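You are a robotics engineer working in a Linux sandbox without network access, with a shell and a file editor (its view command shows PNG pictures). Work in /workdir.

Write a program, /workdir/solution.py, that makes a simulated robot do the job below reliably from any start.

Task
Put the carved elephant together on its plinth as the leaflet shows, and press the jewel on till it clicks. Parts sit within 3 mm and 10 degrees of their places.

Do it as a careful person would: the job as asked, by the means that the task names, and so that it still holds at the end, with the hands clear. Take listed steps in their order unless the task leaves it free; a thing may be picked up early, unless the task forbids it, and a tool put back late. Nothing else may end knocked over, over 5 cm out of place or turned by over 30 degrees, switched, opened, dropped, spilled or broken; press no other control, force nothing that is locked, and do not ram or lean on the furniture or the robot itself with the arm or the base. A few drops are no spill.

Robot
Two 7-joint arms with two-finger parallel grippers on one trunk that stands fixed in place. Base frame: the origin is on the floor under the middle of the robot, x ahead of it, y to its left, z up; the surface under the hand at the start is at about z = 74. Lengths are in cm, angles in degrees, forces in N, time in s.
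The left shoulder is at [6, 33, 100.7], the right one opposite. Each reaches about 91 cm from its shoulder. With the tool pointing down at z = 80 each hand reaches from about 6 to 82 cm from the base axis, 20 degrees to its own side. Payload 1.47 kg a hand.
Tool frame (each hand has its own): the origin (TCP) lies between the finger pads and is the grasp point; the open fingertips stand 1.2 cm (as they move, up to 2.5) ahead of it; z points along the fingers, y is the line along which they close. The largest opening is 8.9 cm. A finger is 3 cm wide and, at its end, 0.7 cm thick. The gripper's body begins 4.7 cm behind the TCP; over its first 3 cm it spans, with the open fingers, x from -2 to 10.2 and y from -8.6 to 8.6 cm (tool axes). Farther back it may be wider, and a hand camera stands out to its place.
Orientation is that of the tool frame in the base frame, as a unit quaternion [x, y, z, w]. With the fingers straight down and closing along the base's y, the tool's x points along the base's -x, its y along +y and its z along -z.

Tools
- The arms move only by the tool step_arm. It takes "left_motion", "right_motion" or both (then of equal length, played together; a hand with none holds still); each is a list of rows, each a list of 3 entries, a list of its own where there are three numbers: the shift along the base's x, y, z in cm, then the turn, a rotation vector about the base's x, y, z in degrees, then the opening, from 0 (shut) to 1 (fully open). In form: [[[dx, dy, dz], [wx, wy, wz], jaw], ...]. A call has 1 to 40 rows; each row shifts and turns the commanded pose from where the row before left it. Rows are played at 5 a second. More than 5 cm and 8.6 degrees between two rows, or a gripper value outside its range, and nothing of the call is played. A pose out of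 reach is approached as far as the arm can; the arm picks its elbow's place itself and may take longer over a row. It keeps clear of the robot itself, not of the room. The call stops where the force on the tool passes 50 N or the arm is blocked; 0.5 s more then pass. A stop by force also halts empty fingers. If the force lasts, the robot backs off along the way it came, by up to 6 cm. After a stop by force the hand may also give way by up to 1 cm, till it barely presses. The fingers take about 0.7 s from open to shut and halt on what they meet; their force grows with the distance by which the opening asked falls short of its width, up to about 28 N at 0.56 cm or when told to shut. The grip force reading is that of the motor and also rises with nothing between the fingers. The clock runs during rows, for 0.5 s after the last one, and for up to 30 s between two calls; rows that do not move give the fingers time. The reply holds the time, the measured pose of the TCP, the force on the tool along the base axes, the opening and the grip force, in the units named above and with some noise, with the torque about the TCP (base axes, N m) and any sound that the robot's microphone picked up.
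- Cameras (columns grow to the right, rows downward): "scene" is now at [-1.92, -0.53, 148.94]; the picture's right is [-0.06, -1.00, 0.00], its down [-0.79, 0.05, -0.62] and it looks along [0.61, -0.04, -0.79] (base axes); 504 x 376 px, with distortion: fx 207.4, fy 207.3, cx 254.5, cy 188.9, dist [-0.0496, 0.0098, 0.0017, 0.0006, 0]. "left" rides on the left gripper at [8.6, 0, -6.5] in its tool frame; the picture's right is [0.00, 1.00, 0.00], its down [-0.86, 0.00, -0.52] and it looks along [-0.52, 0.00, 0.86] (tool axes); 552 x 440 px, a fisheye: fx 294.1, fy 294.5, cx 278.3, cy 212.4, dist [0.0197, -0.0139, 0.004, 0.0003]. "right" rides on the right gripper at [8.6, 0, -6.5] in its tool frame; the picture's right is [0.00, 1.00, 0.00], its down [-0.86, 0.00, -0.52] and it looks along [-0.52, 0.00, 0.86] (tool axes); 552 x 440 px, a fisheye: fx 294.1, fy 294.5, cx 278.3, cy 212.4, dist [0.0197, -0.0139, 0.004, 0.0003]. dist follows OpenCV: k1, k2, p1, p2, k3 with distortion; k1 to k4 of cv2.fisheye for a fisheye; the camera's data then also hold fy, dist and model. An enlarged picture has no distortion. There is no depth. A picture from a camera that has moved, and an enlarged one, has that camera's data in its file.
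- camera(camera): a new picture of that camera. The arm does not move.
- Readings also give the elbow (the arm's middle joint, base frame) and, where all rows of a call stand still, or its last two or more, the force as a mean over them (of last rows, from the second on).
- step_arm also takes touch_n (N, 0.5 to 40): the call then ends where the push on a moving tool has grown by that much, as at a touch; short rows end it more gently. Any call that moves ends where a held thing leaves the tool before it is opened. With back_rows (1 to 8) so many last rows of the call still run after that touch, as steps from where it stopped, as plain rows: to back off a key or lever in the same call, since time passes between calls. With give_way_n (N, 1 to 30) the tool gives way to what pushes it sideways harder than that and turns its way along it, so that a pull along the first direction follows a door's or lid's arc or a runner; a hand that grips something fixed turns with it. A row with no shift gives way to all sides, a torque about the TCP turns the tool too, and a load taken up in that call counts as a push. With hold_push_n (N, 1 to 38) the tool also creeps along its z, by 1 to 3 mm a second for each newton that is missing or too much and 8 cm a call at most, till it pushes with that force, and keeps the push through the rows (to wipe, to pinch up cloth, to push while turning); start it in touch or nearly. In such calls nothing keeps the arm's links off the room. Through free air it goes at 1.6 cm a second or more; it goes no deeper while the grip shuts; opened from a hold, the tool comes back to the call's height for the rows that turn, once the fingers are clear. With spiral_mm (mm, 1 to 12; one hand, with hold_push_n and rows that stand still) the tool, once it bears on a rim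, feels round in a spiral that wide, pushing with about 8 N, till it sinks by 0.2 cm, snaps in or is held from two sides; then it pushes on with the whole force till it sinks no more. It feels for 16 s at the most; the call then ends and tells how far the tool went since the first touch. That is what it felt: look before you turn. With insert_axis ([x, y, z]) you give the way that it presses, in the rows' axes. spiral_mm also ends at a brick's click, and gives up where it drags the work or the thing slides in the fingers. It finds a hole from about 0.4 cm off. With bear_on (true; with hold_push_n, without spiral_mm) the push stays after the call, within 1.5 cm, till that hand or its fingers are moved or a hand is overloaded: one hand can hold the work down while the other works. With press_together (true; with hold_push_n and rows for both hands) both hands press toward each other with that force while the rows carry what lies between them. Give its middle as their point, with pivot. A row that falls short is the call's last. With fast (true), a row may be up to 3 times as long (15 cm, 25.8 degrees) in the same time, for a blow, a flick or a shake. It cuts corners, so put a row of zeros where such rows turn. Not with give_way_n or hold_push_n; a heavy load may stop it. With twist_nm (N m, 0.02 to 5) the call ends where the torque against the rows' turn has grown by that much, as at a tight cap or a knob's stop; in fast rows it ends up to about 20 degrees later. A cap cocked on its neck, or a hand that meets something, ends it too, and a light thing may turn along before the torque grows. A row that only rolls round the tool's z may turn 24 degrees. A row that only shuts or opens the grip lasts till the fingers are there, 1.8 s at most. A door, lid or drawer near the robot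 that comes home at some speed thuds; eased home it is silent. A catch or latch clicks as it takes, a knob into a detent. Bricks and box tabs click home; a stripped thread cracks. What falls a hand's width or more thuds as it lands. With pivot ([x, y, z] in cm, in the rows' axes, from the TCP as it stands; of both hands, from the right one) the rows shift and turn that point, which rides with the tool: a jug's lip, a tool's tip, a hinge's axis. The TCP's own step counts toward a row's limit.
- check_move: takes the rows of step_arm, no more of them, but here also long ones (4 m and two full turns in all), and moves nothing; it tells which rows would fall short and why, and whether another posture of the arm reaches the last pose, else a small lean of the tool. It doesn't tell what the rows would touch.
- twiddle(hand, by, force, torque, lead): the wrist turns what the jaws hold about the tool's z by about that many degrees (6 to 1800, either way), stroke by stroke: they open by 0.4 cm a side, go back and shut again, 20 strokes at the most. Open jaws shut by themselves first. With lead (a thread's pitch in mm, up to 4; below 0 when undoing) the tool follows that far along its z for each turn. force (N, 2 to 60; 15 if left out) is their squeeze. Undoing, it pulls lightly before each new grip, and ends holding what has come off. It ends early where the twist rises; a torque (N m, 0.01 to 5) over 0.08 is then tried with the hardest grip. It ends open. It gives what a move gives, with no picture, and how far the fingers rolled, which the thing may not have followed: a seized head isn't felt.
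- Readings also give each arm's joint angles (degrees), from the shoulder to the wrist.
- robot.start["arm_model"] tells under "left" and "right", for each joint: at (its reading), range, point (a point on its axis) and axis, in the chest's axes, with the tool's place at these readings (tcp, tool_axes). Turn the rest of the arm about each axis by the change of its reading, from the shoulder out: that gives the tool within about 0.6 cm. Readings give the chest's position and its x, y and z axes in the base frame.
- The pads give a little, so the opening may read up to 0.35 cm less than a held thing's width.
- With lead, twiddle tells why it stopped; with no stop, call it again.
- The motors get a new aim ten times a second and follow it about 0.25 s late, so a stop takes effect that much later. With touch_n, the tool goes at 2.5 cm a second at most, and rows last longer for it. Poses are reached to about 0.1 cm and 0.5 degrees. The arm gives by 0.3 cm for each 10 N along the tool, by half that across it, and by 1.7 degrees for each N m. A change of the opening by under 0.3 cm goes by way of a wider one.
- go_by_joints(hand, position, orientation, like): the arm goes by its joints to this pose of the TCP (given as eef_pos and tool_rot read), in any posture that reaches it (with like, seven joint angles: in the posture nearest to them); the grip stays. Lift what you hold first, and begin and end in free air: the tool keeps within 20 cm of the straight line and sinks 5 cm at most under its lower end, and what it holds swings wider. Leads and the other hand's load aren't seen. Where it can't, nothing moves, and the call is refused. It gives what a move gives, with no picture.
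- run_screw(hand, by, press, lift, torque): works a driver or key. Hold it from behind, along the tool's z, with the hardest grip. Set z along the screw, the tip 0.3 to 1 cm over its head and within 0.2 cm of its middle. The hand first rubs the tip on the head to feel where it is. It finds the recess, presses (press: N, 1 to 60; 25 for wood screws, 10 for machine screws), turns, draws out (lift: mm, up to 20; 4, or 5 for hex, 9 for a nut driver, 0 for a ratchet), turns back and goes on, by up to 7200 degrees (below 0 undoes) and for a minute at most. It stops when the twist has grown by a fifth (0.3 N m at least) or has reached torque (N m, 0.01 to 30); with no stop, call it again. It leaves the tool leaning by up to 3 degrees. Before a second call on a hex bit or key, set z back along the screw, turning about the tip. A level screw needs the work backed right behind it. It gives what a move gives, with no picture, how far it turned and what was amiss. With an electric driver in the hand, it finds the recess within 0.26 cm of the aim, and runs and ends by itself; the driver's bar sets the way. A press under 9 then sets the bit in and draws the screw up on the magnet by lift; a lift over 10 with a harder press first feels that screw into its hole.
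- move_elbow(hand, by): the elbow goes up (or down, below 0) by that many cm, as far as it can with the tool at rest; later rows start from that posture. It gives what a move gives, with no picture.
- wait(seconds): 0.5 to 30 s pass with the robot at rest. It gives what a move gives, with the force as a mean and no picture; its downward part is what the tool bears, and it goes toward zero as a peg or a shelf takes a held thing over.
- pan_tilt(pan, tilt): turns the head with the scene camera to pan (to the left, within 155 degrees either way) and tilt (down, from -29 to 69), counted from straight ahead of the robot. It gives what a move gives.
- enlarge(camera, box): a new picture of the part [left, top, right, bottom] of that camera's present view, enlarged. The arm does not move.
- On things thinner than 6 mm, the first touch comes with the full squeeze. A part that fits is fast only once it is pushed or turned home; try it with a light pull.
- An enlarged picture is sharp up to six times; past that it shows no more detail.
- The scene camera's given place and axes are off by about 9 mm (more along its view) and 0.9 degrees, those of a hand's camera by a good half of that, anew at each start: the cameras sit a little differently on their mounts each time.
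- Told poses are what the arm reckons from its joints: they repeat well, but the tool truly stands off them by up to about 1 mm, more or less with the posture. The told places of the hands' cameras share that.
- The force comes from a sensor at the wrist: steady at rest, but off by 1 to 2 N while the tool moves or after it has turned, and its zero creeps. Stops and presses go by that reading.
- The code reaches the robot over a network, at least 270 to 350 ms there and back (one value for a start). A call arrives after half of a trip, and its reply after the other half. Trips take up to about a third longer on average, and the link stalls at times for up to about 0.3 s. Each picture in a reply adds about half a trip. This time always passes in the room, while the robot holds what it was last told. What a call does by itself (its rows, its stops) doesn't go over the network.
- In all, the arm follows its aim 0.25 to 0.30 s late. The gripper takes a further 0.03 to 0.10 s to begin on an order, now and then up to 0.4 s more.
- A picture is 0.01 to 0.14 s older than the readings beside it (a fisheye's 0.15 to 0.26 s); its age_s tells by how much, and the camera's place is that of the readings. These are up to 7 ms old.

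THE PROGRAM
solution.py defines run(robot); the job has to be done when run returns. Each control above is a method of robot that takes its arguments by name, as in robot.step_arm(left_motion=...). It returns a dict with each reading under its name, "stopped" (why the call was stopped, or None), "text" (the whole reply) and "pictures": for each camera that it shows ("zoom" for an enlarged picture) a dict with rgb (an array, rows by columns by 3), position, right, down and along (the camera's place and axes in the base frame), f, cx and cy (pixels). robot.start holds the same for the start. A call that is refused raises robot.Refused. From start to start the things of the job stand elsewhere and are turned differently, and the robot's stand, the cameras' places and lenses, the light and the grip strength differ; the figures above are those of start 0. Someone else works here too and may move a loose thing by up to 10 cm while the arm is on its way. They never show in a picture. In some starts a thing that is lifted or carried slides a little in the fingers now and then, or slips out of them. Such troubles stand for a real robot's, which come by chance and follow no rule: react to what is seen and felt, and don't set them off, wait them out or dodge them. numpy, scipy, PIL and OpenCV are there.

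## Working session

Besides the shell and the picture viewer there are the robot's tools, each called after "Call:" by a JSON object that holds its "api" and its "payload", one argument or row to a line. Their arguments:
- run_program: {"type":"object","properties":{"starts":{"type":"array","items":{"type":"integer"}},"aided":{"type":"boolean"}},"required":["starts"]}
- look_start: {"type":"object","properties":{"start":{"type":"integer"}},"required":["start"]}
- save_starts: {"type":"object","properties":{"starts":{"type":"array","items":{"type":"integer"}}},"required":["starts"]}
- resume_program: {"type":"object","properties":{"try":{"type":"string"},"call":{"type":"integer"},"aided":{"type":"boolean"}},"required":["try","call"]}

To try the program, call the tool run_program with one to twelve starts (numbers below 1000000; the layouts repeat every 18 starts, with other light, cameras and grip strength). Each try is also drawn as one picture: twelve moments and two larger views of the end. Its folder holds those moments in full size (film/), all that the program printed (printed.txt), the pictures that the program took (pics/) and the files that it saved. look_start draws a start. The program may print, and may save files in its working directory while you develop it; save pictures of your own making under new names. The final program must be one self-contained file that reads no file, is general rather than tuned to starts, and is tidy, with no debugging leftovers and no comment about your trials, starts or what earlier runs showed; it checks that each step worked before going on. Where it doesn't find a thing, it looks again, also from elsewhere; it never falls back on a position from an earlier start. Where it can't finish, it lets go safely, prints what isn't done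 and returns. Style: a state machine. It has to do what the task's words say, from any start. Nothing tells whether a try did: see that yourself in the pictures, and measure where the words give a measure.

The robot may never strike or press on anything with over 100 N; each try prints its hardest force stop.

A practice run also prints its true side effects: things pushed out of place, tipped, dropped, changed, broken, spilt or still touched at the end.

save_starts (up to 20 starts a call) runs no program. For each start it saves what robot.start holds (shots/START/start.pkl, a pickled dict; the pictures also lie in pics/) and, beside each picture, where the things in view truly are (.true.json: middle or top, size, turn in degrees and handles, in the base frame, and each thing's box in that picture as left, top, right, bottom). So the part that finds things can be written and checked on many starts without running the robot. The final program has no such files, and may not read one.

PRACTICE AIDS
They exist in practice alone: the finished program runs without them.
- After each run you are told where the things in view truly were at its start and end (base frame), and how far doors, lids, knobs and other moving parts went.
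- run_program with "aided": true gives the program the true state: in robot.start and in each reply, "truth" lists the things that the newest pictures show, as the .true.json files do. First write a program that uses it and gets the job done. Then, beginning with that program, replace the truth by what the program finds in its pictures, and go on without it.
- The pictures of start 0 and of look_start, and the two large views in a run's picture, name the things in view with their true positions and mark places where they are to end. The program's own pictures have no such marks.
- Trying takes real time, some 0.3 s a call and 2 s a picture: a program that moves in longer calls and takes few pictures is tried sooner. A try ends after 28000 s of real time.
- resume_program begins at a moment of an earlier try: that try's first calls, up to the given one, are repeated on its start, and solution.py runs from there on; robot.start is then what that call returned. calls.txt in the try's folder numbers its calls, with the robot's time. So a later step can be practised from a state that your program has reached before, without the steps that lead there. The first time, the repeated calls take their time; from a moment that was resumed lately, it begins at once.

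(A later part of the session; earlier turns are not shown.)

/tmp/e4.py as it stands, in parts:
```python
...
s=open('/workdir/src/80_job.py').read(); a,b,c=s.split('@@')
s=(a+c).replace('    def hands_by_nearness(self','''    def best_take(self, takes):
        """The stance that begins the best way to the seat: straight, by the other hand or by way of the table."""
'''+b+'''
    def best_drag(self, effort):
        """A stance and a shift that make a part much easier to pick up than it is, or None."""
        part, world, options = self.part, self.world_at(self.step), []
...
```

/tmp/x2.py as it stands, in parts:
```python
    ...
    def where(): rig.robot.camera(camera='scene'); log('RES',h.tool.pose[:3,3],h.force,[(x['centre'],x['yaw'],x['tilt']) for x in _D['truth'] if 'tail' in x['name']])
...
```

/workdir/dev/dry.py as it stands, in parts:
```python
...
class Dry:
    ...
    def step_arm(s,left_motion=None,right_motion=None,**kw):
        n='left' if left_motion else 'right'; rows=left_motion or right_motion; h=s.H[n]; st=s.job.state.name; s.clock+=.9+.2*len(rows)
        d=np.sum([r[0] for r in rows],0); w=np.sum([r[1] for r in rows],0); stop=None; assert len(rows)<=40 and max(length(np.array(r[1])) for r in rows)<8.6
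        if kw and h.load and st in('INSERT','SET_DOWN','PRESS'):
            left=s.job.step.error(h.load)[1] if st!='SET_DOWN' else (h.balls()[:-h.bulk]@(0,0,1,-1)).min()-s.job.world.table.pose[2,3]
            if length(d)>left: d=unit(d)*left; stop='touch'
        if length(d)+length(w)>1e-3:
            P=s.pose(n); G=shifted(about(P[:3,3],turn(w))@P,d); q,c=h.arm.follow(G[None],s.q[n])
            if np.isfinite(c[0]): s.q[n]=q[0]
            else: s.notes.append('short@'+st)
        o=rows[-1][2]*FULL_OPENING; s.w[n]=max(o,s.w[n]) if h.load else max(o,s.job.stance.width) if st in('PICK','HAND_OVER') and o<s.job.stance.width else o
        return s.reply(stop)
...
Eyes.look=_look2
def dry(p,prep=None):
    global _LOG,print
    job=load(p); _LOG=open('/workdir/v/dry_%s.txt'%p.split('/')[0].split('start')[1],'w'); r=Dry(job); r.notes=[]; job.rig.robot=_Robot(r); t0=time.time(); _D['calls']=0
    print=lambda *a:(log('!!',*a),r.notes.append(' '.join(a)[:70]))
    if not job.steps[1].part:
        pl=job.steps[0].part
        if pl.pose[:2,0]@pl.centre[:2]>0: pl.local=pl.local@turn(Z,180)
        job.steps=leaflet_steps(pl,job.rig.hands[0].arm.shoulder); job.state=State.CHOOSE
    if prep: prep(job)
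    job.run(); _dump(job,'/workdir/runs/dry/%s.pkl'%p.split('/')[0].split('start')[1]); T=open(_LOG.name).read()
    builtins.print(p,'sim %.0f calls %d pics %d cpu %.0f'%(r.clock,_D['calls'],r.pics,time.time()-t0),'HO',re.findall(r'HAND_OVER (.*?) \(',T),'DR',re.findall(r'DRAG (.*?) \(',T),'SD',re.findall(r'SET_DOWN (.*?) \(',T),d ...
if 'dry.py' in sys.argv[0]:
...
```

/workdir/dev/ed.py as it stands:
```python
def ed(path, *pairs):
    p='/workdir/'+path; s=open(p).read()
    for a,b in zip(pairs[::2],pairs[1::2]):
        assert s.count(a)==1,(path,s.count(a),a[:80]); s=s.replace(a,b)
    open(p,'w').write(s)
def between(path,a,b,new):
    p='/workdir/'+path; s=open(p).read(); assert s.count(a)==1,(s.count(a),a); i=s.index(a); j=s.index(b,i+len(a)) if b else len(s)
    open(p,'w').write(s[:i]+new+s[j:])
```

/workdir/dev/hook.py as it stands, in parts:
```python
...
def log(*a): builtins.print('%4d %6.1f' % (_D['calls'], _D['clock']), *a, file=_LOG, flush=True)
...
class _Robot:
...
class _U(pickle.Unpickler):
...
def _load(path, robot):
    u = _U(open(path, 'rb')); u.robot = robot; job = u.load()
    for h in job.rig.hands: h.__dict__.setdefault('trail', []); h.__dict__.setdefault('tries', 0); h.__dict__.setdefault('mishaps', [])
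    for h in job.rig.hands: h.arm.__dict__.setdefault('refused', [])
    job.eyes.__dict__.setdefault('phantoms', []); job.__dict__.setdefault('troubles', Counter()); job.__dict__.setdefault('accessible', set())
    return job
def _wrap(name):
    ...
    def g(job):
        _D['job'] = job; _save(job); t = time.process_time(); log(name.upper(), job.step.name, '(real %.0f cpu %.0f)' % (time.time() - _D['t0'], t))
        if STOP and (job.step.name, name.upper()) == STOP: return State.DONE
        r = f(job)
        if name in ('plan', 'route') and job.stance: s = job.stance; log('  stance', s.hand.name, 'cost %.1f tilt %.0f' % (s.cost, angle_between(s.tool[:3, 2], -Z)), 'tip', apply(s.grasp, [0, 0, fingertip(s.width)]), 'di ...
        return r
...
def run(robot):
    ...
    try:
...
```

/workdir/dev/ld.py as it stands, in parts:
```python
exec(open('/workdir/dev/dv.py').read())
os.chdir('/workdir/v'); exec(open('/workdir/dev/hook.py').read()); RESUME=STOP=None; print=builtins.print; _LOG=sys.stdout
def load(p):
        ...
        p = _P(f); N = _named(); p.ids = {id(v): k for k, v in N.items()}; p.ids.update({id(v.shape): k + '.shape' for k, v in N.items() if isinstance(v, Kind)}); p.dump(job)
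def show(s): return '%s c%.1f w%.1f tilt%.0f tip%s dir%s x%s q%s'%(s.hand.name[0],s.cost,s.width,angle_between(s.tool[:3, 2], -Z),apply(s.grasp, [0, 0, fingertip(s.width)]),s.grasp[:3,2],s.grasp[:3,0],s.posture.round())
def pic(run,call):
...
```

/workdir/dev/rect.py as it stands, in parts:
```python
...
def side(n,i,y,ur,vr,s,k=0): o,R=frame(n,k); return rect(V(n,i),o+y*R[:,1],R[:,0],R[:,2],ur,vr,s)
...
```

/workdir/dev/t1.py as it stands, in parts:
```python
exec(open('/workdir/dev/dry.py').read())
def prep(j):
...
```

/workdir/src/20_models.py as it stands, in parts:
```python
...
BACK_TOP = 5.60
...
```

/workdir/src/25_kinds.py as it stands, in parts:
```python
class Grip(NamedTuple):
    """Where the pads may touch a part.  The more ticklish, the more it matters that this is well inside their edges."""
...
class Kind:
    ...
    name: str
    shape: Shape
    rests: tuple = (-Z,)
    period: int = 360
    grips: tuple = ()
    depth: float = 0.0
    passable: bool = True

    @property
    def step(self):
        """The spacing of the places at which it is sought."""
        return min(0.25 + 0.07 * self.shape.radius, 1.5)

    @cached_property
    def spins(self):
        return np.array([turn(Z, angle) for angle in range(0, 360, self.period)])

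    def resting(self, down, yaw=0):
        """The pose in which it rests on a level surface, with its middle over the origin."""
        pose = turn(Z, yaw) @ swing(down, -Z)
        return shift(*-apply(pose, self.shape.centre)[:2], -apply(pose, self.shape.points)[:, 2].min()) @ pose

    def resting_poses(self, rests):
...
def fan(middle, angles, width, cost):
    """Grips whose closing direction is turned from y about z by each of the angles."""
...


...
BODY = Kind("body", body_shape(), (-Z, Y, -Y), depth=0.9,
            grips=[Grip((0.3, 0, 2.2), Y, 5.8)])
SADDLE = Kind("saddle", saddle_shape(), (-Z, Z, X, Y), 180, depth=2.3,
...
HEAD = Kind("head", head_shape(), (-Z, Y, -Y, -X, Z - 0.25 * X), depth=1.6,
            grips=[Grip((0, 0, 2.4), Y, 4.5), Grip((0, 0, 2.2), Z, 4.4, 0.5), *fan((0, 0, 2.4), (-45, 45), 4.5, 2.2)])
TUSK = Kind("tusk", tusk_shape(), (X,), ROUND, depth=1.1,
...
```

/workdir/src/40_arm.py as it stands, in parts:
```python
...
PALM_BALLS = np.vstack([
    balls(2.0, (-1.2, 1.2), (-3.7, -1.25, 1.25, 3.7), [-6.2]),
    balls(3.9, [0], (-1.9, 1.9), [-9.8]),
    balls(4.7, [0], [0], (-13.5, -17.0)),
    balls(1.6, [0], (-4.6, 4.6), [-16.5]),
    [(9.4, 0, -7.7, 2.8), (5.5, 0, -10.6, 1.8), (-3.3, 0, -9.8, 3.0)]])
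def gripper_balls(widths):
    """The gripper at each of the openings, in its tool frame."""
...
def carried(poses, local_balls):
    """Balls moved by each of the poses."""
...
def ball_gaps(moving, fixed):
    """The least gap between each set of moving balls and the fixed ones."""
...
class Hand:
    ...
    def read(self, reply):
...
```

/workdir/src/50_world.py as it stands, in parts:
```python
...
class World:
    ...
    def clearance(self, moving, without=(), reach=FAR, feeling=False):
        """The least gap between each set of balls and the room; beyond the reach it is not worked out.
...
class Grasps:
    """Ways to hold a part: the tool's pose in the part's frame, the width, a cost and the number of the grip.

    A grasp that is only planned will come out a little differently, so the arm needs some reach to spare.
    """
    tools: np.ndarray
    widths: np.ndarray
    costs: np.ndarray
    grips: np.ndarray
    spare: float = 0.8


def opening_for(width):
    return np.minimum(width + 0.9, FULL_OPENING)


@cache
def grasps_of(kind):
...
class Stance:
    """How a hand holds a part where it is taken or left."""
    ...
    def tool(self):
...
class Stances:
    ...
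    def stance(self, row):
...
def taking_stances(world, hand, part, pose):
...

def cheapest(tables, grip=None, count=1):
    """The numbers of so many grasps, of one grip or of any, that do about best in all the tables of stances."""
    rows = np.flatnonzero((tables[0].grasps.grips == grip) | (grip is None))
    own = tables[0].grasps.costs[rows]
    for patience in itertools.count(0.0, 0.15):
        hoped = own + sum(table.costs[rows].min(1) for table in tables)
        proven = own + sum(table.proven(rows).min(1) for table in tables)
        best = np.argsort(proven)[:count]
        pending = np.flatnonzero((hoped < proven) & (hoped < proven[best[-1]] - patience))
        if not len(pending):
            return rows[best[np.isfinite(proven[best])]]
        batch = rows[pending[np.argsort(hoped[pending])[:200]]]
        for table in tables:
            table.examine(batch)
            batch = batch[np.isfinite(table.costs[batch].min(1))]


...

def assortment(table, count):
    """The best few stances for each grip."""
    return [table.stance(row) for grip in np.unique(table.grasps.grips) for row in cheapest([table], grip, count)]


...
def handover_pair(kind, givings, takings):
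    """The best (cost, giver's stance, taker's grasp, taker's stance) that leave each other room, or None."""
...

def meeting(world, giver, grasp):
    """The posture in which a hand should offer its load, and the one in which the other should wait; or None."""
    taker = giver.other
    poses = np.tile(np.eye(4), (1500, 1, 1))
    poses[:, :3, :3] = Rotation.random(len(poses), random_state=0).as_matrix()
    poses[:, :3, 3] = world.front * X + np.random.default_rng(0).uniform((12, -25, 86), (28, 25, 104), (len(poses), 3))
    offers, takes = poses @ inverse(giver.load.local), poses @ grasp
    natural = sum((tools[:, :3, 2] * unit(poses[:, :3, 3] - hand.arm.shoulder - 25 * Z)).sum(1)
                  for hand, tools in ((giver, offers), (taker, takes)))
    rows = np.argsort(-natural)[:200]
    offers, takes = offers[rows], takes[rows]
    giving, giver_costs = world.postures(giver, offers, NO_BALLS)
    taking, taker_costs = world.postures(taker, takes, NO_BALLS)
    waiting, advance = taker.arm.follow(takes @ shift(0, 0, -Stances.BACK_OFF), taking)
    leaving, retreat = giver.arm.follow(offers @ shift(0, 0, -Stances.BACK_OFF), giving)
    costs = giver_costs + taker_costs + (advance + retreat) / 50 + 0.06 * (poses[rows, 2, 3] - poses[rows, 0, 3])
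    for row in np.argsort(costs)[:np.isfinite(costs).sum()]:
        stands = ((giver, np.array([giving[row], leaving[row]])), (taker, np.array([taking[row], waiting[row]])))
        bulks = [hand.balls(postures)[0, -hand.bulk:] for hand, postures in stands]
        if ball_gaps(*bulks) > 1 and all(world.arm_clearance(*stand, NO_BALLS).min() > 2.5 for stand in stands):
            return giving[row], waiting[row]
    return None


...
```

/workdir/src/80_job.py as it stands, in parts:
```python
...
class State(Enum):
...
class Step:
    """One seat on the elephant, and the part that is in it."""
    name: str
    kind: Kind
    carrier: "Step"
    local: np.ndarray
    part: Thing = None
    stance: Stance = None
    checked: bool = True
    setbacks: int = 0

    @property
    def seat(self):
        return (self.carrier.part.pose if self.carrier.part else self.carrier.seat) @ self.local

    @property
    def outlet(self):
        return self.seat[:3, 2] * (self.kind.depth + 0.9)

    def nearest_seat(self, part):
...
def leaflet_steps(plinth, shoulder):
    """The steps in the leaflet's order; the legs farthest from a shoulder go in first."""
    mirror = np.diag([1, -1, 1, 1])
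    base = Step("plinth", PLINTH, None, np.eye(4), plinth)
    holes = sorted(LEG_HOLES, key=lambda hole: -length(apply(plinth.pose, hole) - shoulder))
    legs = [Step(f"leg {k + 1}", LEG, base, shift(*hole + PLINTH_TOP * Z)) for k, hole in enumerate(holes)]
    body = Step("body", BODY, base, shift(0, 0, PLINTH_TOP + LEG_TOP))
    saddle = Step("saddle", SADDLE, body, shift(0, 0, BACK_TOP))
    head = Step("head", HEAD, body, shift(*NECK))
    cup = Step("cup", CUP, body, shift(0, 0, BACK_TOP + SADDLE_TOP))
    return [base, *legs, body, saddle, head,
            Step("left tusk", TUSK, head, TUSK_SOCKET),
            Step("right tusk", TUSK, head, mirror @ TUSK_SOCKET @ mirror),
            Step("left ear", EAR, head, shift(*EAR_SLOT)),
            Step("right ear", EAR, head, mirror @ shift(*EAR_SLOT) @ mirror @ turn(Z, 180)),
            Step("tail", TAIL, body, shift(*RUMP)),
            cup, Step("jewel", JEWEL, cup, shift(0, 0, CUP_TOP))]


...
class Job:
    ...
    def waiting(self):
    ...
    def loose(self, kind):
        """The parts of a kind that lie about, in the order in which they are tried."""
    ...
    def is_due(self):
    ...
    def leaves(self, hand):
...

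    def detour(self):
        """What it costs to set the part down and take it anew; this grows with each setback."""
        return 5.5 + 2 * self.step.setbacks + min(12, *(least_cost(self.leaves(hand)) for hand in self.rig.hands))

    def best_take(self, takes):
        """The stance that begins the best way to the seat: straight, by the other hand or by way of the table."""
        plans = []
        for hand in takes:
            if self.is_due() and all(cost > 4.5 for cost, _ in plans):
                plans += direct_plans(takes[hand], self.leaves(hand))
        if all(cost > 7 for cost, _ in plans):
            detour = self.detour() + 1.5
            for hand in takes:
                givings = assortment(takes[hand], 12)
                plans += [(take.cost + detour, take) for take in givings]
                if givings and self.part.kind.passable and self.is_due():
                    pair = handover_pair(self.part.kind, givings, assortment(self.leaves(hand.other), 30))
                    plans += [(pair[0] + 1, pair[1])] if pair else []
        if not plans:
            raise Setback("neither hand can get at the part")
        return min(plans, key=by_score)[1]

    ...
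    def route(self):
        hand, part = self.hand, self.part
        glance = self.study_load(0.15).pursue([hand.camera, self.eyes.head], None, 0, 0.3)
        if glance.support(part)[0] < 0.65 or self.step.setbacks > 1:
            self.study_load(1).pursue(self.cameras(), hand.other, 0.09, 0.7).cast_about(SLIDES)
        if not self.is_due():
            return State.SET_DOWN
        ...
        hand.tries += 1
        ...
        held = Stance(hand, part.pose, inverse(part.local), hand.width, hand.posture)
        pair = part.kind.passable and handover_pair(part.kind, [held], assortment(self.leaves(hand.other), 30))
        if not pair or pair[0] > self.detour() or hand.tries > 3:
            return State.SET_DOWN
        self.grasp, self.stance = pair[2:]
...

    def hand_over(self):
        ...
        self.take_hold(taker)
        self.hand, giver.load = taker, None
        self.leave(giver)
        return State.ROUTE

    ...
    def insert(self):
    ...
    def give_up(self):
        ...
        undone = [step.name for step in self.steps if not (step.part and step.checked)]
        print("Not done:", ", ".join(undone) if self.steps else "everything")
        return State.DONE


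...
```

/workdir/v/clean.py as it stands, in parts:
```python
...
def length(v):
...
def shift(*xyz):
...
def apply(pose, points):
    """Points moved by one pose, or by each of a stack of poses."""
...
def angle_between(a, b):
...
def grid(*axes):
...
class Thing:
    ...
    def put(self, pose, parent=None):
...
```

View /workdir/v/a.png

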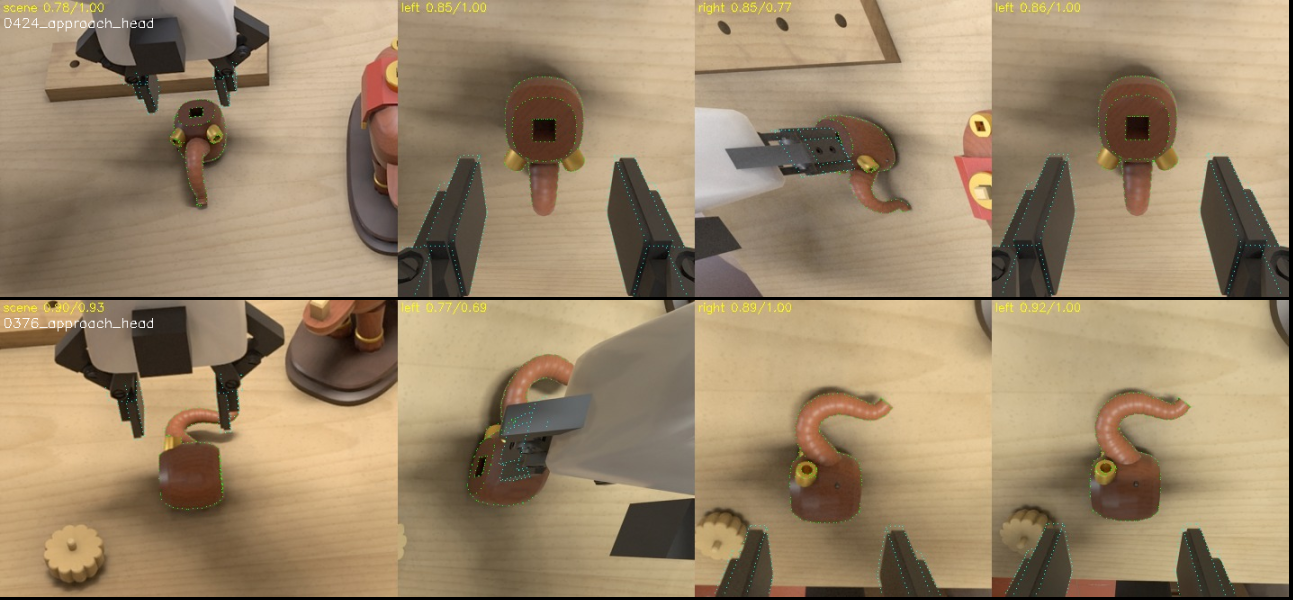

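```bash
cd /workdir && cat > dev/tumble.py <<'EOF'
"""tumble.py RUN_startS kind:rest:yaw[:dx:dy] ...  dry run of one step with the part lying in a rest pose"""
exec(open('/workdir/dev/dry.py').read().split("def dry(")[0])
Job.PATIENCE=6
def tumble(run,spec):
    global _LOG,print
    name,rest,yaw,*off=spec.split(':'); off=[float(o) for o in off]+[0]*(3-len(off))
    T=open('/workdir/runs/%s/log.txt'%run).read(); step={'leg':'leg 4','tusk':'right tusk','ear':'right ear'}.get(name,name)
    cs=re.findall(r'^ *(\d+) +\S+ CHOOSE [^\n]*\n *\d+ +\S+ LOCATE %s '%step,T,re.M)
    for c in cs:
        job=load('%s/s%04d_CHOOSE'%(run,int(c)))
        if job.waiting()[0].name==step: break
    st=job.waiting()[0]; part=job.loose(st.kind)[0]; w=job.world; R=st.kind.resting(st.kind.rests[int(rest)],float(yaw))
    spots=sorted(apply(w.table.pose,grid(np.arange(-26,10,2),np.arange(-38,39,2),[0])),key=lambda s:length(s-part.centre-off))
    spot=next(s for s in spots if w.clearance(np.insert(apply(R,part.shape.skin)+s+.7*Z,3,0,axis=1)[None],[part])[0]>.6)
    part.put(shift(*spot)@R,w.table); st.setbacks=1
    _LOG=open('/workdir/v/tumble_%s.txt'%spec.replace(':','_'),'w'); r=Dry(job); r.notes=[]; job.rig.robot=_Robot(r); t0=time.time(); _D['calls']=0
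    print=lambda *a:(log('!!',*a),r.notes.append(' '.join(a)[:60]))
    job.inspect=lambda:State.DONE
    job.run(); T=open(_LOG.name).read()
    seq=''.join({'PICK':'P','HAND_OVER':'H','SET_DOWN':'S','DRAG':'D','RELEASE':'!','GIVE_UP':'x'}[s] for s in re.findall(r' (PICK|HAND_OVER|SET_DOWN|DRAG|RELEASE|GIVE_UP) ',T))
    builtins.print(run[4:],spec,spot[:2].round(),seq,'cpu %.0f'%(time.time()-t0),' '.join('%s%s/%s'%m for m in re.findall(r'stance (\w)\w+ cost (\S+) tilt (\d+)',T)[:8]),dict(Counter(n for n in r.notes if 'Not done' not in n)) or '',flush=True)
    return job
if 'tumble.py' in sys.argv[0]:
    for spec in sys.argv[2:]: tumble(sys.argv[1],spec)
EOF
export OMP_NUM_THREADS=1 OPENBLAS_NUM_THREADS=1
(python3 dev/tumble.py 033_start108 body:1:20 saddle:1:0 saddle:2:40 saddle:3:0 head:1:0 head:3:0 head:4:0 > v/o1.txt 2>&1 &
python3 dev/tumble.py 033_start108 leg:1:0 ear:0:0 ear:1:100 tusk:0:0 cup:1:0 cup:2:0 jewel:1:0 jewel:2:180 > v/o2.txt 2>&1; wait); cat v/o1.txt v/o2.txt
```

```text
start108 body:1:20 [50. 23.] x cpu 6  {'body: neither hand can get at the part': 5}
start108 saddle:1:0 [ 44. -18.] PH! cpu 6 r1.0/0 l1.0/0 l1.0/0 
start108 saddle:2:40 [ 44. -18.] P! cpu 4 l2.4/45 l2.0/45 
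start108 saddle:3:0 [ 44. -18.] PH! cpu 6 r0.9/0 l2.9/0 l0.3/0 
start108 head:1:0 [ 68. -27.] PSPSPSPSPSx cpu 9 r0.7/15 r0.7/15 r0.7/15 r0.7/15 r0.7/15 r0.7/15 r0.7/15 r0.7/15 
start108 head:3:0 [ 68. -27.] PH! cpu 5 r1.2/30 l0.4/15 l0.4/15 
start108 head:4:0 [ 68. -27.] PSPSPSPSPSx cpu 11 r0.2/16 r0.2/16 r0.2/16 r0.2/16 r0.2/16 r0.2/16 r0.2/16 r0.2/16 
start108 leg:1:0 [ 62. -15.] P! cpu 6 r1.4/15 r2.7/75 
start108 ear:0:0 [ 62. -21.] PH! cpu 6 r3.4/0 l3.7/30 l0.8/30 
start108 ear:1:100 [ 64. -27.] PH! cpu 6 r3.6/0 l3.7/30 l0.8/30 
start108 tusk:0:0 [ 72. -47.] P! cpu 30 r4.4/15 r2.0/27 
start108 cup:1:0 [ 52. -13.] PH! cpu 9 r1.0/20 l0.3/0 l0.5/0 
start108 cup:2:0 [ 52. -13.] P! cpu 3 r1.1/33 r0.9/60 
start108 jewel:1:0 [46.  4.] PSP! cpu 10 r3.6/26 r3.6/26 l1.7/14 l1.5/90 
start108 jewel:2:180 [46.  4.] P! cpu 6 l5.1/14 l1.5/90 
```

```bash
cd /workdir && grep -n "^[A-Z_, ]* = " src/20_models.py | head -20; grep -A14 "PICK body" runs/033_start108/log.txt | cut -c1-110 | grep -v fit; cat > v/e.py <<'EOF'
exec(open('/workdir/dev/ed.py').read())
ed('src/50_world.py','''def cheapest(tables, grip=None, count=1):
    """The numbers of so many grasps, of one grip or of any, that do about best in all the tables of stances."""
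    rows = np.flatnonzero((tables[0].grasps.grips == grip) | (grip is None))
''','''def cheapest(tables, among=True, count=1):
    """The numbers of so many grasps, among some or all, that do about best in all the tables of stances."""
    rows = np.flatnonzero(np.isfinite(tables[0].costs).any(1) & among)
    if not len(rows):
        return rows
''','''def assortment(table, count):
    """The best few stances for each grip."""
    return [table.stance(row) for grip in np.unique(table.grasps.grips) for row in cheapest([table], grip, count)]
''','''def assortment(table, count, varied=False):
    """The best few stances for each grip and, if they are to be varied, the best from each side."""
    grasps = table.grasps
    groups = [(grasps.grips == grip, count) for grip in np.unique(grasps.grips)]
    groups += [(among, 2) for among in grasps.by_side() if varied]
    return [table.stance(row) for group in groups for row in cheapest([table], *group)]
''','''    spare: float = 0.8

''','''    spare: float = 0.8

    def by_side(self):
        """Which grasps belong together, being of one grip and coming from one side."""
        keys = np.column_stack([self.grips, self.tools[:, :3, 2].round(2)])
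        return [(keys == key).all(1) for key in np.unique(keys, axis=0)]

''','''def meeting(world, giver, grasp):''','''def relay_stances(hand, part, takings):
    """Stances in which a hand can hold a part only to pass it back for one of the other's takings."""
    grasps = grasps_of(part.kind)
    for among in grasps.by_side():
        row = np.where(among, grasps.costs, np.inf).argmin()
        held = Stance(hand, part.pose, grasps.tools[row], grasps.widths[row], None, grasps.costs[row], grasps.grips[row])
        pair = handover_pair(part.kind, [held], takings)
        if pair:
            yield replace(held, cost=pair[0] + 1)


def meeting(world, giver, grasp):''')
ed('src/80_job.py','''    def detour(self):''','''    def may_have_toppled(self):
        return self.step.setbacks > 0 and self.part.kind.stands

    def best_handover(self, giver, givings):
        """The best way to pass the part on to its seat, or None.  To be turned over, it may go there and back."""
        if not givings or not self.part.kind.passable:
            return None
        takings = assortment(self.leaves(giver.other), 30, self.may_have_toppled())
        if self.may_have_toppled():
            takings += relay_stances(giver.other, self.part, assortment(self.leaves(giver), 30, varied=True))
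        return handover_pair(self.part.kind, givings, takings)

    def detour(self):''',
'''                givings = assortment(takes[hand], 12)
                plans += [(take.cost + detour, take) for take in givings]
                if givings and self.part.kind.passable and self.is_due():
                    pair = handover_pair(self.part.kind, givings, assortment(self.leaves(hand.other), 30))
                    plans += [(pair[0] + 1, pair[1])] if pair else []
''','''                givings = assortment(takes[hand], 12, self.may_have_toppled())
                plans += [(take.cost + detour, take) for take in givings]
                pair = self.is_due() and self.best_handover(hand, givings)
                plans += [(pair[0] + 1, pair[1])] if pair else []
''','''        pair = part.kind.passable and handover_pair(part.kind, [held], assortment(self.leaves(hand.other), 30))
        if not pair or pair[0] > self.detour() or hand.tries > 3:
''','''        pair = self.best_handover(hand, [held])
        if not pair or pair[0] > self.detour() or hand.tries > 3 or self.step.passes > 2 + 2 * self.step.setbacks:
''','''    setbacks: int = 0
''','''    setbacks: int = 0
    passes: int = 0
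''','''        self.hand, giver.load = taker, None
''','''        self.hand, giver.load = taker, None
        self.step.passes += 1
''')
ed('src/25_kinds.py','''    @property
    def step(self):''','''    @property
    def stands(self):
        """Whether it usually stands the right way up."""
        return self.rests[0] @ Z < 0

    @property
    def step(self):''','''grips=[Grip((0.3, 0, 2.2), Y, 5.8)])''','''grips=[Grip((0.3, 0, 2.2), Y, 5.8), Grip((0, 0, 3.95), Z, 7.9, 1.5),
                   *[Grip((x, 0, BACK_TOP / 2), Z, BACK_TOP, 1.5) for x in (-1.8, 1.8)]])''')
ed('dev/hook.py',"    for h in job.rig.hands: h.arm.__dict__","    for st in job.steps: st.__dict__.setdefault('passes', 0)\n    for h in job.rig.hands: h.arm.__dict__")
EOF
python3 v/e.py; export OMP_NUM_THREADS=1 OPENBLAS_NUM_THREADS=1
(python3 dev/tumble.py 033_start108 body:1:20 body:2:130 body:1:250  > v/o1.txt 2>&1 &
python3 dev/tumble.py 033_start108  head:1:0 head:3:0 head:4:0 > v/o2.txt 2>&1; wait); cat v/o1.txt v/o2.txt
```

```text
4:PLINTH_TOP = 1.80
5:LEG_TOP = 4.60
6:BACK_TOP = 5.60
7:NECK_TOP = 2.20
8:HEAD_TOP = 4.40
9:SADDLE_TOP = 1.30
10:CUP_TOP = 2.05
11:PETAL = 30
12:HOLDER_TOP = 5.20
13:LEG_HOLES = grid(SIDES, SIDES, [0]) * (3.00, 1.50, 0)
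14:NECK = np.array([8.10, 0, NECK_TOP])
15:RUMP = np.array([-4.40, 0, 5.20])
16:EAR_SLOT = np.array([-0.40, 0.90, HEAD_TOP])
17:TUSK_SOCKET = shift(2.35, 1.74, 1.10) @ turn(Z, 28.5) @ turn(Y, 82.0)
18:TABLE_HEIGHT = 74.0
19:TABLE_HALF = np.array([31.8, 45.35, 0])
 233  434.0 PICK body (real 691 cpu 123)
 234  436.2     step l [48.52 25.17 80.74] F [0.5, -0.6, -0.6] w 6.72 q [ -23    7   26  143   55   30 -115] r
 235  440.2     step l [49.44 23.17 76.82] F [0.1, -0.2, 0.1] w 6.72 q [ -17   16   24  140   62   23 -120] ro
 236  441.5     step l [49.42 23.18 76.81] F [0.0, -0.1, 0.1] w 5.75 q [ -17   16   24  140   62   23 -120] ro
 237  444.4     step l [49.39 23.17 83.72] F [-0.1, 0.1, -2.0] w 5.75 q [ -16    3   22  141   52   33 -108] r
 237  444.4 ROUTE body (real 698 cpu 123)
 239  444.4   stance left cost 0.5 tilt 30 tip [-0.44 -0.04  0.87] dir [-0.5   0.   -0.87] q [ 35.  30.  -1. 1
 239  444.4 CARRY body (real 701 cpu 123)
 240  450.5     go_b l [59.98 -1.91 89.96] F [0.2, 0.4, -1.0] w 5.75 q [ 33  23   2 107 -36  29  63] dq 1 
 244  456.8     step l [59.99 -2.02 84.92] F [-0.1, 0.2, -2.1] w 5.75 q [ 36  28  -1 107 -42  24  70] rows 11 
 244  456.8 ALIGN body (real 713 cpu 124)
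 247  461.4     go_b r [ 57.13 -12.05 101.88] F [-0.1, 0.2, -0.1] w 3.35 q [ -2   9  13 104  34  65  30] dq 0 
 250  467.1     go_b r [ 63.12 -18.6   90.9 ] F [-0.4, -0.1, -0.5] w 3.35 q [-12  31  12  95  46  69  42] dq 1
start108 body:1:20 [50. 23.] PH! cpu 9 l2.3/0 r0.5/30 r0.5/30 
start108 body:2:130 [50. 23.] PH! cpu 7 l2.3/0 r0.5/30 r0.5/30 
start108 body:1:250 [50. 23.] PH! cpu 6 l2.3/0 r0.5/30 r0.5/30 
start108 head:1:0 [ 68. -27.] PSPSPSPSPSx cpu 11 r0.7/15 r0.7/15 r0.7/15 r0.7/15 r0.7/15 r0.7/15 r0.7/15 r0.7/15 
start108 head:3:0 [ 68. -27.] PH! cpu 5 r1.2/30 l0.4/15 l0.4/15 
Traceback (most recent call last):
  File "/workdir/dev/tumble.py", line 24, in <module>
    for spec in sys.argv[2:]: tumble(sys.argv[1],spec)
                              ~~~~~~^^^^^^^^^^^^^^^^^^
  File "/workdir/dev/tumble.py", line 19, in tumble
    job.run(); T=open(_LOG.name).read()
    ~~~~~~~^^
  File "/workdir/src/80_job.py", line 117, in run
    self.state = getattr(self, self.state.name.lower())()
                 ~~~~~~~~~~~~~~~~~~~~~~~~~~~~~~~~~~~~~~^^
  File "<string>", line 91, in g
AttributeError: 'NoneType' object has no attribute 'round'
```

```bash
cd /workdir && sed -i "s/'q', s.posture.round())/'q', np.round(s.posture if s.posture is not None else 0))/" dev/hook.py && sed -i "s/s.grasp\[:3,0\],s.posture.round())/s.grasp[:3,0],s.grip)/" dev/ld.py && cat > v/t.py <<'EOF'
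exec(open('/workdir/dev/ld.py').read())
j=load('033_start105/s0371_PLAN'); 
for h in j.rig.hands[:1]:
    T=taking_stances(j.world,h,j.part,j.part.pose); G=assortment(T,1,True)
    for s in G[::2]: print('G',show(s))
    L=assortment(j.leaves(h.other),1,True); print(len(L),len(assortment(j.leaves(h),1,True)))
    for s in assortment(j.leaves(h),1,True)[::2]: print('L',show(s))
    for s in relay_stances(h.other,j.part,assortment(j.leaves(h),30,True)): print('R',show(s))
EOF
export OMP_NUM_THREADS=1 OPENBLAS_NUM_THREADS=1; python3 v/t.py | sed 's/  */ /g;s/ x\[[^]]*\]//' | cut -c1-90
```

```text
G l c0.8 w4.4 tilt2 tip[ 0. -1.5 2.2] dir[ 0. -1. 0.] q1
G l c1.5 w4.4 tilt28 tip[-1.27 -1. 2.2 ] dir[-0.5 -0.87 0. ] q1
G l c1.0 w4.4 tilt13 tip[-0.39 -1.45 2.2 ] dir[-0.26 -0.97 0. ] q1
G l c1.0 w4.4 tilt2 tip[ 0. -1.5 2.2] dir[ 0. -1. 0.] q1
G l c1.1 w4.4 tilt17 tip[ 0.39 -1.45 2.2 ] dir[ 0.26 -0.97 0. ] q1
G l c1.8 w4.4 tilt32 tip[ 0.75 -1.3 2.2 ] dir[ 0.5 -0.87 0. ] q1
G l c2.1 w4.4 tilt47 tip[ 0.64 -0.64 2.2 ] dir[ 0.71 -0.71 0. ] q1
G l c3.4 w4.4 tilt62 tip[ 2.58 -0.33 2.2 ] dir[ 0.87 -0.5 0. ] q1
15 11
L l c0.3 w4.5 tilt15 tip[-0.39 0. 0.95] dir[-0.26 0. -0.97] q0
L l c6.8 w4.5 tilt75 tip[0.12 0. 1.19] dir[-0.97 0. -0.26] q0
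L l c4.0 w4.5 tilt45 tip[-1.14 0. 2.96] dir[-0.71 0. -0.71] q0
L l c0.9 w4.5 tilt30 tip[-0.97 0. 1.92] dir[-0.5 0. -0.87] q0
L l c0.3 w4.5 tilt15 tip[-0.62 0. 0.08] dir[-0.26 0. -0.97] q0
L l c1.2 w4.5 tilt0 tip[0.6 0. 0.9] dir[ 0. 0. -1.] q0
R r c8.1 w4.4 tilt32 tip[ 0.75 -1.3 2.2 ] dir[ 0.5 -0.87 0. ] q1
R r c8.1 w4.4 tilt152 tip[0.75 1.3 2.2 ] dir[ 0.5 0.87 -0. ] q1
R r c3.6 w4.4 tilt47 tip[ 1.06 -1.06 2.2 ] dir[ 0.71 -0.71 0. ] q1
R r c3.6 w4.4 tilt137 tip[1.06 1.06 2.2 ] dir[ 0.71 0.71 -0. ] q1
R r c3.1 w4.4 tilt62 tip[ 1.3 -0.75 2.2 ] dir[ 0.87 -0.5 0. ] q1
R r c3.1 w4.4 tilt122 tip[1.3 0.75 2.2 ] dir[ 0.87 0.5 -0. ] q1
R r c2.7 w4.4 tilt77 tip[ 1.45 -0.39 2.2 ] dir[ 0.97 -0.26 0. ] q1
R r c2.7 w4.4 tilt107 tip[1.45 0.39 2.2 ] dir[ 0.97 0.26 -0. ] q1
R r c2.5 w4.4 tilt92 tip[ 1.5 -0. 2.2] dir[ 1. -0. 0.] q1
```

```bash
cd /workdir && cat > v/t.py <<'EOF'
import sys; sys.argv=['x']
exec(open('/workdir/dev/tumble.py').read())
Job.PATIENCE=3
_bh=Job.best_handover
def bh(s,giver,givings):
    r=_bh(s,giver,givings); builtins.print(s.state.name,giver.name,len(givings),'maxtilt',max([angle_between(g.tool[:3,2],-Z) for g in givings],default=0).__round__(),r and (round(r[0],1),show(r[1]),show(r[3])),'detour %.1f'%s.detour()); return r
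Job.best_handover=bh
tumble('033_start108','head:1:0')
EOF
export OMP_NUM_THREADS=1 OPENBLAS_NUM_THREADS=1; python3 v/t.py | sed 's/  */ /g;s/ x\[[^]]*\]//g' | cut -c1-230
```

```text
PLAN right 22 maxtilt 45 None detour 7.8
PLAN left 0 maxtilt 0 None detour 7.8
ROUTE right 1 maxtilt 15 None detour 7.8
PLAN right 22 maxtilt 45 None detour 9.8
PLAN left 16 maxtilt 45 None detour 9.8
ROUTE right 1 maxtilt 15 None detour 9.8
start108 head:1:0 [ 68. -27.] PSPSx cpu 6 r0.7/15 r0.7/15 r0.7/15 r0.7/15 
```

```bash
cd /workdir && cat > v/t.py <<'EOF'
import sys; sys.argv=['x']
exec(open('/workdir/dev/tumble.py').read())
Job.PATIENCE=3
def gap(g,t):
    op=gripper_balls([t.opening]); op[:,-len(PALM_BALLS):,3]+=.7
    return min(ball_gaps(carried(t.grasp[None],op-(0,0,tb,0)),carried(g.grasp,gripper_balls([g.opening])[0]-(0,0,gb,0)))[0] for gb,tb in ((0,0),(0,2),(2,0),(0,5),(5,0)))
_bh=Job.best_handover; n=[0]
def bh(s,giver,givings):
    n[0]+=1
    if n[0] in(4,5):
        L=assortment(s.leaves(giver.other),30,True); builtins.print(giver.name,len(L),sorted({(int(t.grip),*t.grasp[:3,2].round(2).tolist()) for t in L}))
        for g in givings[12:]:
            if L and g.grasp[0,2]>.4: t=max(L,key=lambda t:gap(g,t)); builtins.print(show(g),'|',show(t),'gap %.2f'%gap(g,t))
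    return _bh(s,giver,givings)
Job.best_handover=bh
tumble('033_start108','head:1:0')
EOF
export OMP_NUM_THREADS=1 OPENBLAS_NUM_THREADS=1; python3 v/t.py | sed 's/  */ /g' | cut -c1-330
```

```text
right 40 [(0, -0.71, 0.0, -0.71), (0, -0.5, 0.0, -0.87), (0, -0.26, 0.0, -0.97), (0, 0.0, 0.0, -1.0), (0, 0.26, 0.0, -0.97)]
r c2.0 w4.4 tilt30 tip[0.97 0.48 2.2 ] dir[ 0.5 0.87 -0. ] x[ 0.87 -0.5 0. ] q1 | l c0.8 w4.5 tilt30 tip[-0.45 0. 1.62] dir[-0.5 0. -0.87] x[-0.87 0. 0.5 ] q0 gap -0.33
r c2.0 w4.4 tilt30 tip[0.75 1.3 2.2 ] dir[ 0.5 0.87 -0. ] x[ 0.87 -0.5 0. ] q1 | l c0.8 w4.5 tilt30 tip[-0.45 0. 1.62] dir[-0.5 0. -0.87] x[-0.87 0. 0.5 ] q0 gap -0.21
r c3.5 w4.4 tilt45 tip[ 1. -0.42 2.2 ] dir[ 0.71 0.71 -0. ] x[ 0.71 -0.71 0. ] q1 | l c0.8 w4.5 tilt15 tip[-0.04 0. -0.07] dir[-0.26 0. -0.97] x[-0.97 0. 0.26] q0 gap -0.43
r c3.7 w4.4 tilt45 tip[ 1.13 -0.28 2.2 ] dir[ 0.71 0.71 -0. ] x[ 0.71 -0.71 0. ] q1 | l c0.8 w4.5 tilt30 tip[-0.45 0. 1.62] dir[-0.5 0. -0.87] x[-0.87 0. 0.5 ] q0 gap -0.34
left 41 [(0, -0.71, 0.0, -0.71), (0, -0.5, 0.0, -0.87), (0, -0.26, 0.0, -0.97), (0, 0.0, 0.0, -1.0), (0, 0.26, 0.0, -0.97), (0, 0.5, 0.0, -0.87)]
l c3.2 w4.4 tilt30 tip[0.75 1.3 2.2 ] dir[ 0.5 0.87 -0. ] x[ 0.87 -0.5 0. ] q1 | r c0.8 w4.5 tilt30 tip[-0.45 0. 1.62] dir[-0.5 0. -0.87] x[-0.87 0. 0.5 ] q0 gap -0.21
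l c3.4 w4.4 tilt30 tip[0.45 0.78 2.2 ] dir[ 0.5 0.87 -0. ] x[ 0.87 -0.5 0. ] q1 | r c0.8 w4.5 tilt15 tip[-0.04 0. -0.07] dir[-0.26 0. -0.97] x[-0.97 0. 0.26] q0 gap -0.18
l c4.1 w4.4 tilt45 tip[ 1. -0.42 2.2 ] dir[ 0.71 0.71 -0. ] x[ 0.71 -0.71 0. ] q1 | r c0.8 w4.5 tilt15 tip[-0.04 0. -0.07] dir[-0.26 0. -0.97] x[-0.97 0. 0.26] q0 gap -0.43
l c4.3 w4.4 tilt45 tip[ 1.13 -0.28 2.2 ] dir[ 0.71 0.71 -0. ] x[ 0.71 -0.71 0. ] q1 | r c0.8 w4.5 tilt30 tip[-0.45 0. 1.62] dir[-0.5 0. -0.87] x[-0.87 0. 0.5 ] q0 gap -0.34
start108 head:1:0 [ 68. -27.] PSPSx cpu 8 r0.7/15 r0.7/15 r0.7/15 r0.7/15 
```

```bash
cd /workdir && cat > v/e.py <<'EOF'
exec(open('/workdir/dev/ed.py').read())
ed('src/25_kinds.py','''Grip((0, 0, 2.2), Z, 4.4, 0.5), *fan((0, 0, 2.4), (-45, 45), 4.5, 2.2)])''','''Grip((0, 0, 2.2), Z, 4.4, 0.5), Grip((-0.9, 0, 2.2), Z, 4.4, 0.8),
                   *fan((0, 0, 2.4), (-45, 45), 4.5, 2.2)])''')
ed('src/50_world.py','''(among, 2) for among''','''(among, 4) for among''')
EOF
python3 v/e.py; export OMP_NUM_THREADS=1 OPENBLAS_NUM_THREADS=1
(for r in 033_start108 033_start116; do python3 dev/tumble.py $r head:1:0 head:2:100 head:1:200 head:4:0 head:4:150 head:3:90 body:1:60; done  > v/o1.txt 2>&1 &
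for r in 033_start114 033_start105; do python3 dev/tumble.py $r head:1:0 head:2:100 head:1:200 head:4:0 head:4:150 head:3:90 body:2:170; done > v/o2.txt 2>&1; wait); cat v/o1.txt v/o2.txt
```

```text
start108 head:1:0 [ 68. -27.] PS! cpu 13 r0.7/0 r0.7/0 l0.3/15 
start108 head:2:100 [ 68. -27.] P! cpu 11 r1.8/60 
start108 head:1:200 [ 68. -27.] PSPH! cpu 15 r1.1/15 r1.1/15 l1.2/45 r1.0/30 r0.5/30 
start108 head:4:0 [ 68. -27.] ! cpu 8  
start108 head:4:150 [ 68. -27.] ! cpu 7  
start108 head:3:90 [ 68. -27.] ! cpu 9  
start108 body:1:60 [50. 23.] PH! cpu 10 l2.3/0 r0.5/30 r0.5/30 
start116 head:1:0 [ 62. -22.] PH! cpu 11 r1.5/15 l1.3/30 l0.6/30 
start116 head:2:100 [ 62. -22.] P! cpu 10 r1.3/15 r1.5/30 r1.3/15 l0.5/30 
start116 head:1:200 [ 62. -22.] PS! cpu 15 r0.8/15 r0.8/15 
start116 head:4:0 [ 62. -22.] ! cpu 12  
start116 head:4:150 [ 62. -22.] PHH! cpu 10 r0.3/14 l2.7/104 r0.5/15 r0.5/15 
start116 head:3:90 [ 62. -22.] P!! cpu 9 r3.6/0 r2.0/90 r0.4/0 
start116 body:1:60 [36. 30.] PH! cpu 8 l2.3/0 r0.7/30 r0.5/30 
start114 head:1:0 [ 62. -30.] PSPH! cpu 20 r0.7/0 r0.7/0 l1.2/45 r1.0/30 r0.5/30 
start114 head:2:100 [ 62. -30.] PH! cpu 9 r1.8/60 l0.6/30 l0.6/30 
start114 head:1:200 [ 62. -30.] PSPH! cpu 14 r1.1/15 r1.1/15 l1.2/45 r1.0/30 r0.5/30 
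start114 head:4:0 [ 62. -30.] PHH! cpu 10 r0.5/16 l2.8/104 r0.6/15 r0.6/15 
start114 head:4:150 [ 62. -30.] PHH! cpu 9 r0.3/16 l2.8/104 r0.6/15 r0.6/15 
start114 head:3:90 [ 62. -30.] PH!! cpu 9 r2.5/30 l0.6/30 l0.6/30 
start114 body:2:170 [48. 12.] PH! cpu 9 l2.3/0 r0.7/30 r0.7/30 
start105 head:1:0 [ 77. -26.] PH!! cpu 9 r1.5/15 l1.3/30 l0.6/30 
start105 head:2:100 [ 77. -26.] PPH! cpu 16 r1.3/15 r1.5/30 r1.3/15 r1.7/45 l0.7/15 l0.3/15 
start105 head:1:200 [ 77. -26.] PSPH! cpu 16 r0.8/15 r0.8/15 r1.7/45 l0.7/15 l0.3/15 
start105 head:4:0 [ 77. -26.] PHH! cpu 7 r0.7/16 l2.5/104 r0.8/30 r0.5/30 
start105 head:4:150 [ 77. -26.] PHH! cpu 7 r0.3/14 l2.7/104 r0.5/15 r0.5/15 
start105 head:3:90 [ 77. -26.] P! cpu 6 r3.6/0 r2.0/90 r0.4/0 
start105 body:2:170 [63. 16.] PH! cpu 6 l2.3/0 r0.5/30 r0.5/30 
```

```bash
cd /workdir && sed -i "s#tumble_%s.txt'%spec.replace(':','_')#tumble_%s.txt'%(run[9:]+'_'+spec.replace(':','_'))#" dev/tumble.py; export OMP_NUM_THREADS=1 OPENBLAS_NUM_THREADS=1
(for r in 033_start108 033_start111; do python3 dev/tumble.py $r head:1:0 head:2:300 head:4:250 body:1:160 saddle:1:60 saddle:2:130 cup:1:70 cup:1:200 jewel:1:90 jewel:1:270 ear:0:200; done  > v/o1.txt 2>&1 &
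for r in 033_start101 033_start103; do python3 dev/tumble.py $r head:1:90 head:2:180 head:4:70 body:2:270 saddle:1:0 saddle:2:250 cup:1:130 cup:1:300 jewel:1:0 jewel:1:180 ear:1:30; done > v/o2.txt 2>&1; wait); cat v/o1.txt v/o2.txt | cut -c1-150; sed -n '/^class Hand/,$p' src/40_arm.py
```

```text
start108 head:1:0 [ 68. -27.] PH! cpu 9 r1.5/15 l0.8/15 l0.3/15 
start108 head:2:300 [ 68. -27.] PH! cpu 8 r1.6/30 l0.8/30 l0.5/30 
start108 head:4:250 [ 68. -27.] PHH! cpu 7 r0.4/16 l2.6/104 r0.8/30 r0.5/30 
start108 body:1:160 [50. 23.] PH! cpu 8 l2.3/0 r0.5/30 r0.5/30 
start108 saddle:1:60 [ 44. -18.] PH! cpu 11 r1.0/0 l1.0/0 l1.0/0 
start108 saddle:2:130 [ 44. -18.] P! cpu 3 r1.2/30 r2.3/60 
start108 cup:1:70 [ 52. -13.] PH! cpu 33 r0.7/8 l0.3/0 l0.5/0 
start108 cup:1:200 [ 52. -13.] PH! cpu 31 r0.5/8 l0.4/0 l0.4/0 
start108 jewel:1:90 [46.  4.] P! cpu 4 r2.4/19 r0.8/59 
start108 jewel:1:270 [46.  4.] PSP! cpu 13 l2.1/26 l2.1/26 l1.7/14 l1.5/90 
start108 ear:0:200 [ 64. -29.] DPH! cpu 12 r0.2/15 r3.7/0 l3.7/30 l0.8/30 
start111 head:1:0 [ 66. -26.] PH! cpu 9 l5.5/45 r0.3/15 r0.3/15 
start111 head:2:300 [ 66. -26.] PH! cpu 7 l3.5/30 r0.7/30 r0.4/30 
start111 head:4:250 [ 66. -26.] PHH! cpu 9 r0.4/16 l2.4/104 r0.7/30 r0.4/30 
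start111 body:1:160 [46. 18.] PH! cpu 7 l2.3/0 r0.4/30 r0.4/30 
start111 saddle:1:60 [60. 22.] PH! cpu 7 l1.0/0 r1.0/0 r1.0/0 
start111 saddle:2:130 [60. 22.] PH! cpu 5 l0.4/15 r2.9/0 r0.3/0 
start111 cup:1:70 [62. 10.] PH! cpu 26 l0.6/8 r0.4/0 r0.5/0 
start111 cup:1:200 [62. 10.] PH! cpu 30 l0.5/8 r0.4/0 r0.4/0 
start111 jewel:1:90 [ 50. -10.] P! cpu 5 l1.7/4 l1.3/75 
start111 jewel:1:270 [ 50. -10.] P! cpu 4 r1.5/4 r1.8/75 
start111 ear:0:200 [ 54. -28.] DPH! cpu 12 r0.2/0 r3.5/0 l3.8/30 l0.9/30 
start101 head:1:90 [ 65. -35.] PSPH! cpu 11 r0.8/0 r0.8/0 l2.5/45 r0.7/15 r0.2/15 
start101 head:2:180 [ 65. -35.] PSPH! cpu 10 r0.7/15 r0.7/15 l2.6/45 r0.7/15 r0.2/15 
start101 head:4:70 [ 65. -35.] PHH! cpu 7 r0.3/16 l3.0/100 r0.7/15 r0.2/15 
start101 body:2:270 [41. 19.] PH! cpu 7 l2.4/0 r1.0/15 r0.2/15 
start101 saddle:1:0 [53.  7.] PH! cpu 9 l1.1/0 r1.0/0 r1.0/0 
start101 saddle:2:250 [53.  7.] P! cpu 5 r1.4/30 r2.8/60 
start101 cup:1:130 [ 39. -25.] PH! cpu 30 r1.2/13 l1.6/30 l1.3/30 
start101 cup:1:300 [ 39. -25.] PH! cpu 27 r0.5/8 l1.6/30 l1.3/30 
start101 jewel:1:0 [39.  7.] P! cpu 6 r1.5/4 r1.1/74 
start101 jewel:1:180 [39.  7.] P! cpu 4 r1.6/4 r1.1/74 
start101 ear:1:30 [ 49. -33.] PH! cpu 7 r3.5/0 l4.0/30 l1.1/30 
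start103 head:1:90 [ 63. -19.] PH! cpu 15 r1.3/30 l0.8/15 l0.4/15 
start103 head:2:180 [ 63. -19.] PH! cpu 15 r2.8/45 l0.6/30 l0.6/30 
start103 head:4:70 [ 63. -19.] PHH! cpu 13 r0.3/16 l2.9/104 r1.2/30 r0.6/30 
start103 body:2:270 [47. 27.] PH! cpu 11 l2.4/0 r0.6/30 r0.6/30 
start103 saddle:1:0 [37. -3.] PH! cpu 10 r1.9/30 l1.1/1 l1.1/1 
start103 saddle:2:250 [37. -3.] P! cpu 7 l3.3/45 l1.7/44 
start103 cup:1:130 [53. 19.] PH! cpu 42 l0.5/8 r0.3/0 r0.3/0 
start103 cup:1:300 [53. 19.] PH! cpu 38 l0.6/8 r0.3/0 r0.4/0 
start103 jewel:1:0 [49. 13.] P! cpu 4 l1.4/4 l1.1/74 
start103 jewel:1:180 [49. 13.] P! cpu 4 l1.4/4 l1.3/74 
start103 ear:1:30 [ 47. -21.] DPH! cpu 17 r0.2/0 r3.5/0 l3.8/30 l0.9/30 
class Hand:
    """An arm with its gripper and camera, as last read."""

    def __init__(self, start, name):
        self.name, self.arm, self.tool = name, Arm(start, name), Thing()
        self.bulk = len(PALM_BALLS) + len(self.arm.links)
        self.fingers = [Thing(FINGER, parent=self.tool) for _ in SIDES]
        self.posture = self.width = self.force = self.load = self.load_width = self.other = None
        self.read(start)
        self.opening, self.trail, self.mishaps, self.tries = self.width, [], [], 0
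        self.camera = Camera(name, start["pictures"][name], self.tool, wobble=(0.06, 0.08))

    def read(self, reply):
        spin = Rotation.from_quat(reply[f"{self.name}_tool_rot"]).as_rotvec(degrees=True)
        self.tool.local = shift(*reply[f"{self.name}_eef_pos"]) @ turn(spin)
        self.posture = np.array(reply[f"{self.name}_joint angles"], float)
        self.force = np.array(reply[f"{self.name}_contact_force"], float)
        self.width = reply[f"{self.name}_width"]
        for finger, yaw in zip(self.fingers, (0, 180)):
            finger.local = turn(Z, yaw) @ shift(0, self.width / 2, fingertip(self.width) - 0.07)

    def unload(self, carrier=None):
        part, self.load = self.load, None
        part.put(part.pose, carrier)
        return part

    def tool_balls(self):
        """The gripper and its load, in the tool frame."""
        local = gripper_balls([self.width])[0]
        if self.load is None:
            return local
        return np.vstack([np.insert(apply(self.load.local, self.load.shape.skin), 3, 0.1, axis=1), local])

    def balls(self, postures=None):
        """Load, gripper and arm in each posture, or as they stand."""
        if postures is None:
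            return np.vstack([carried(self.tool.pose, self.tool_balls()), self.arm.forward(self.posture[None])[1][0]])
        tools, links = self.arm.forward(postures)
        return np.concatenate([carried(tools, self.tool_balls()), links], 1)
```

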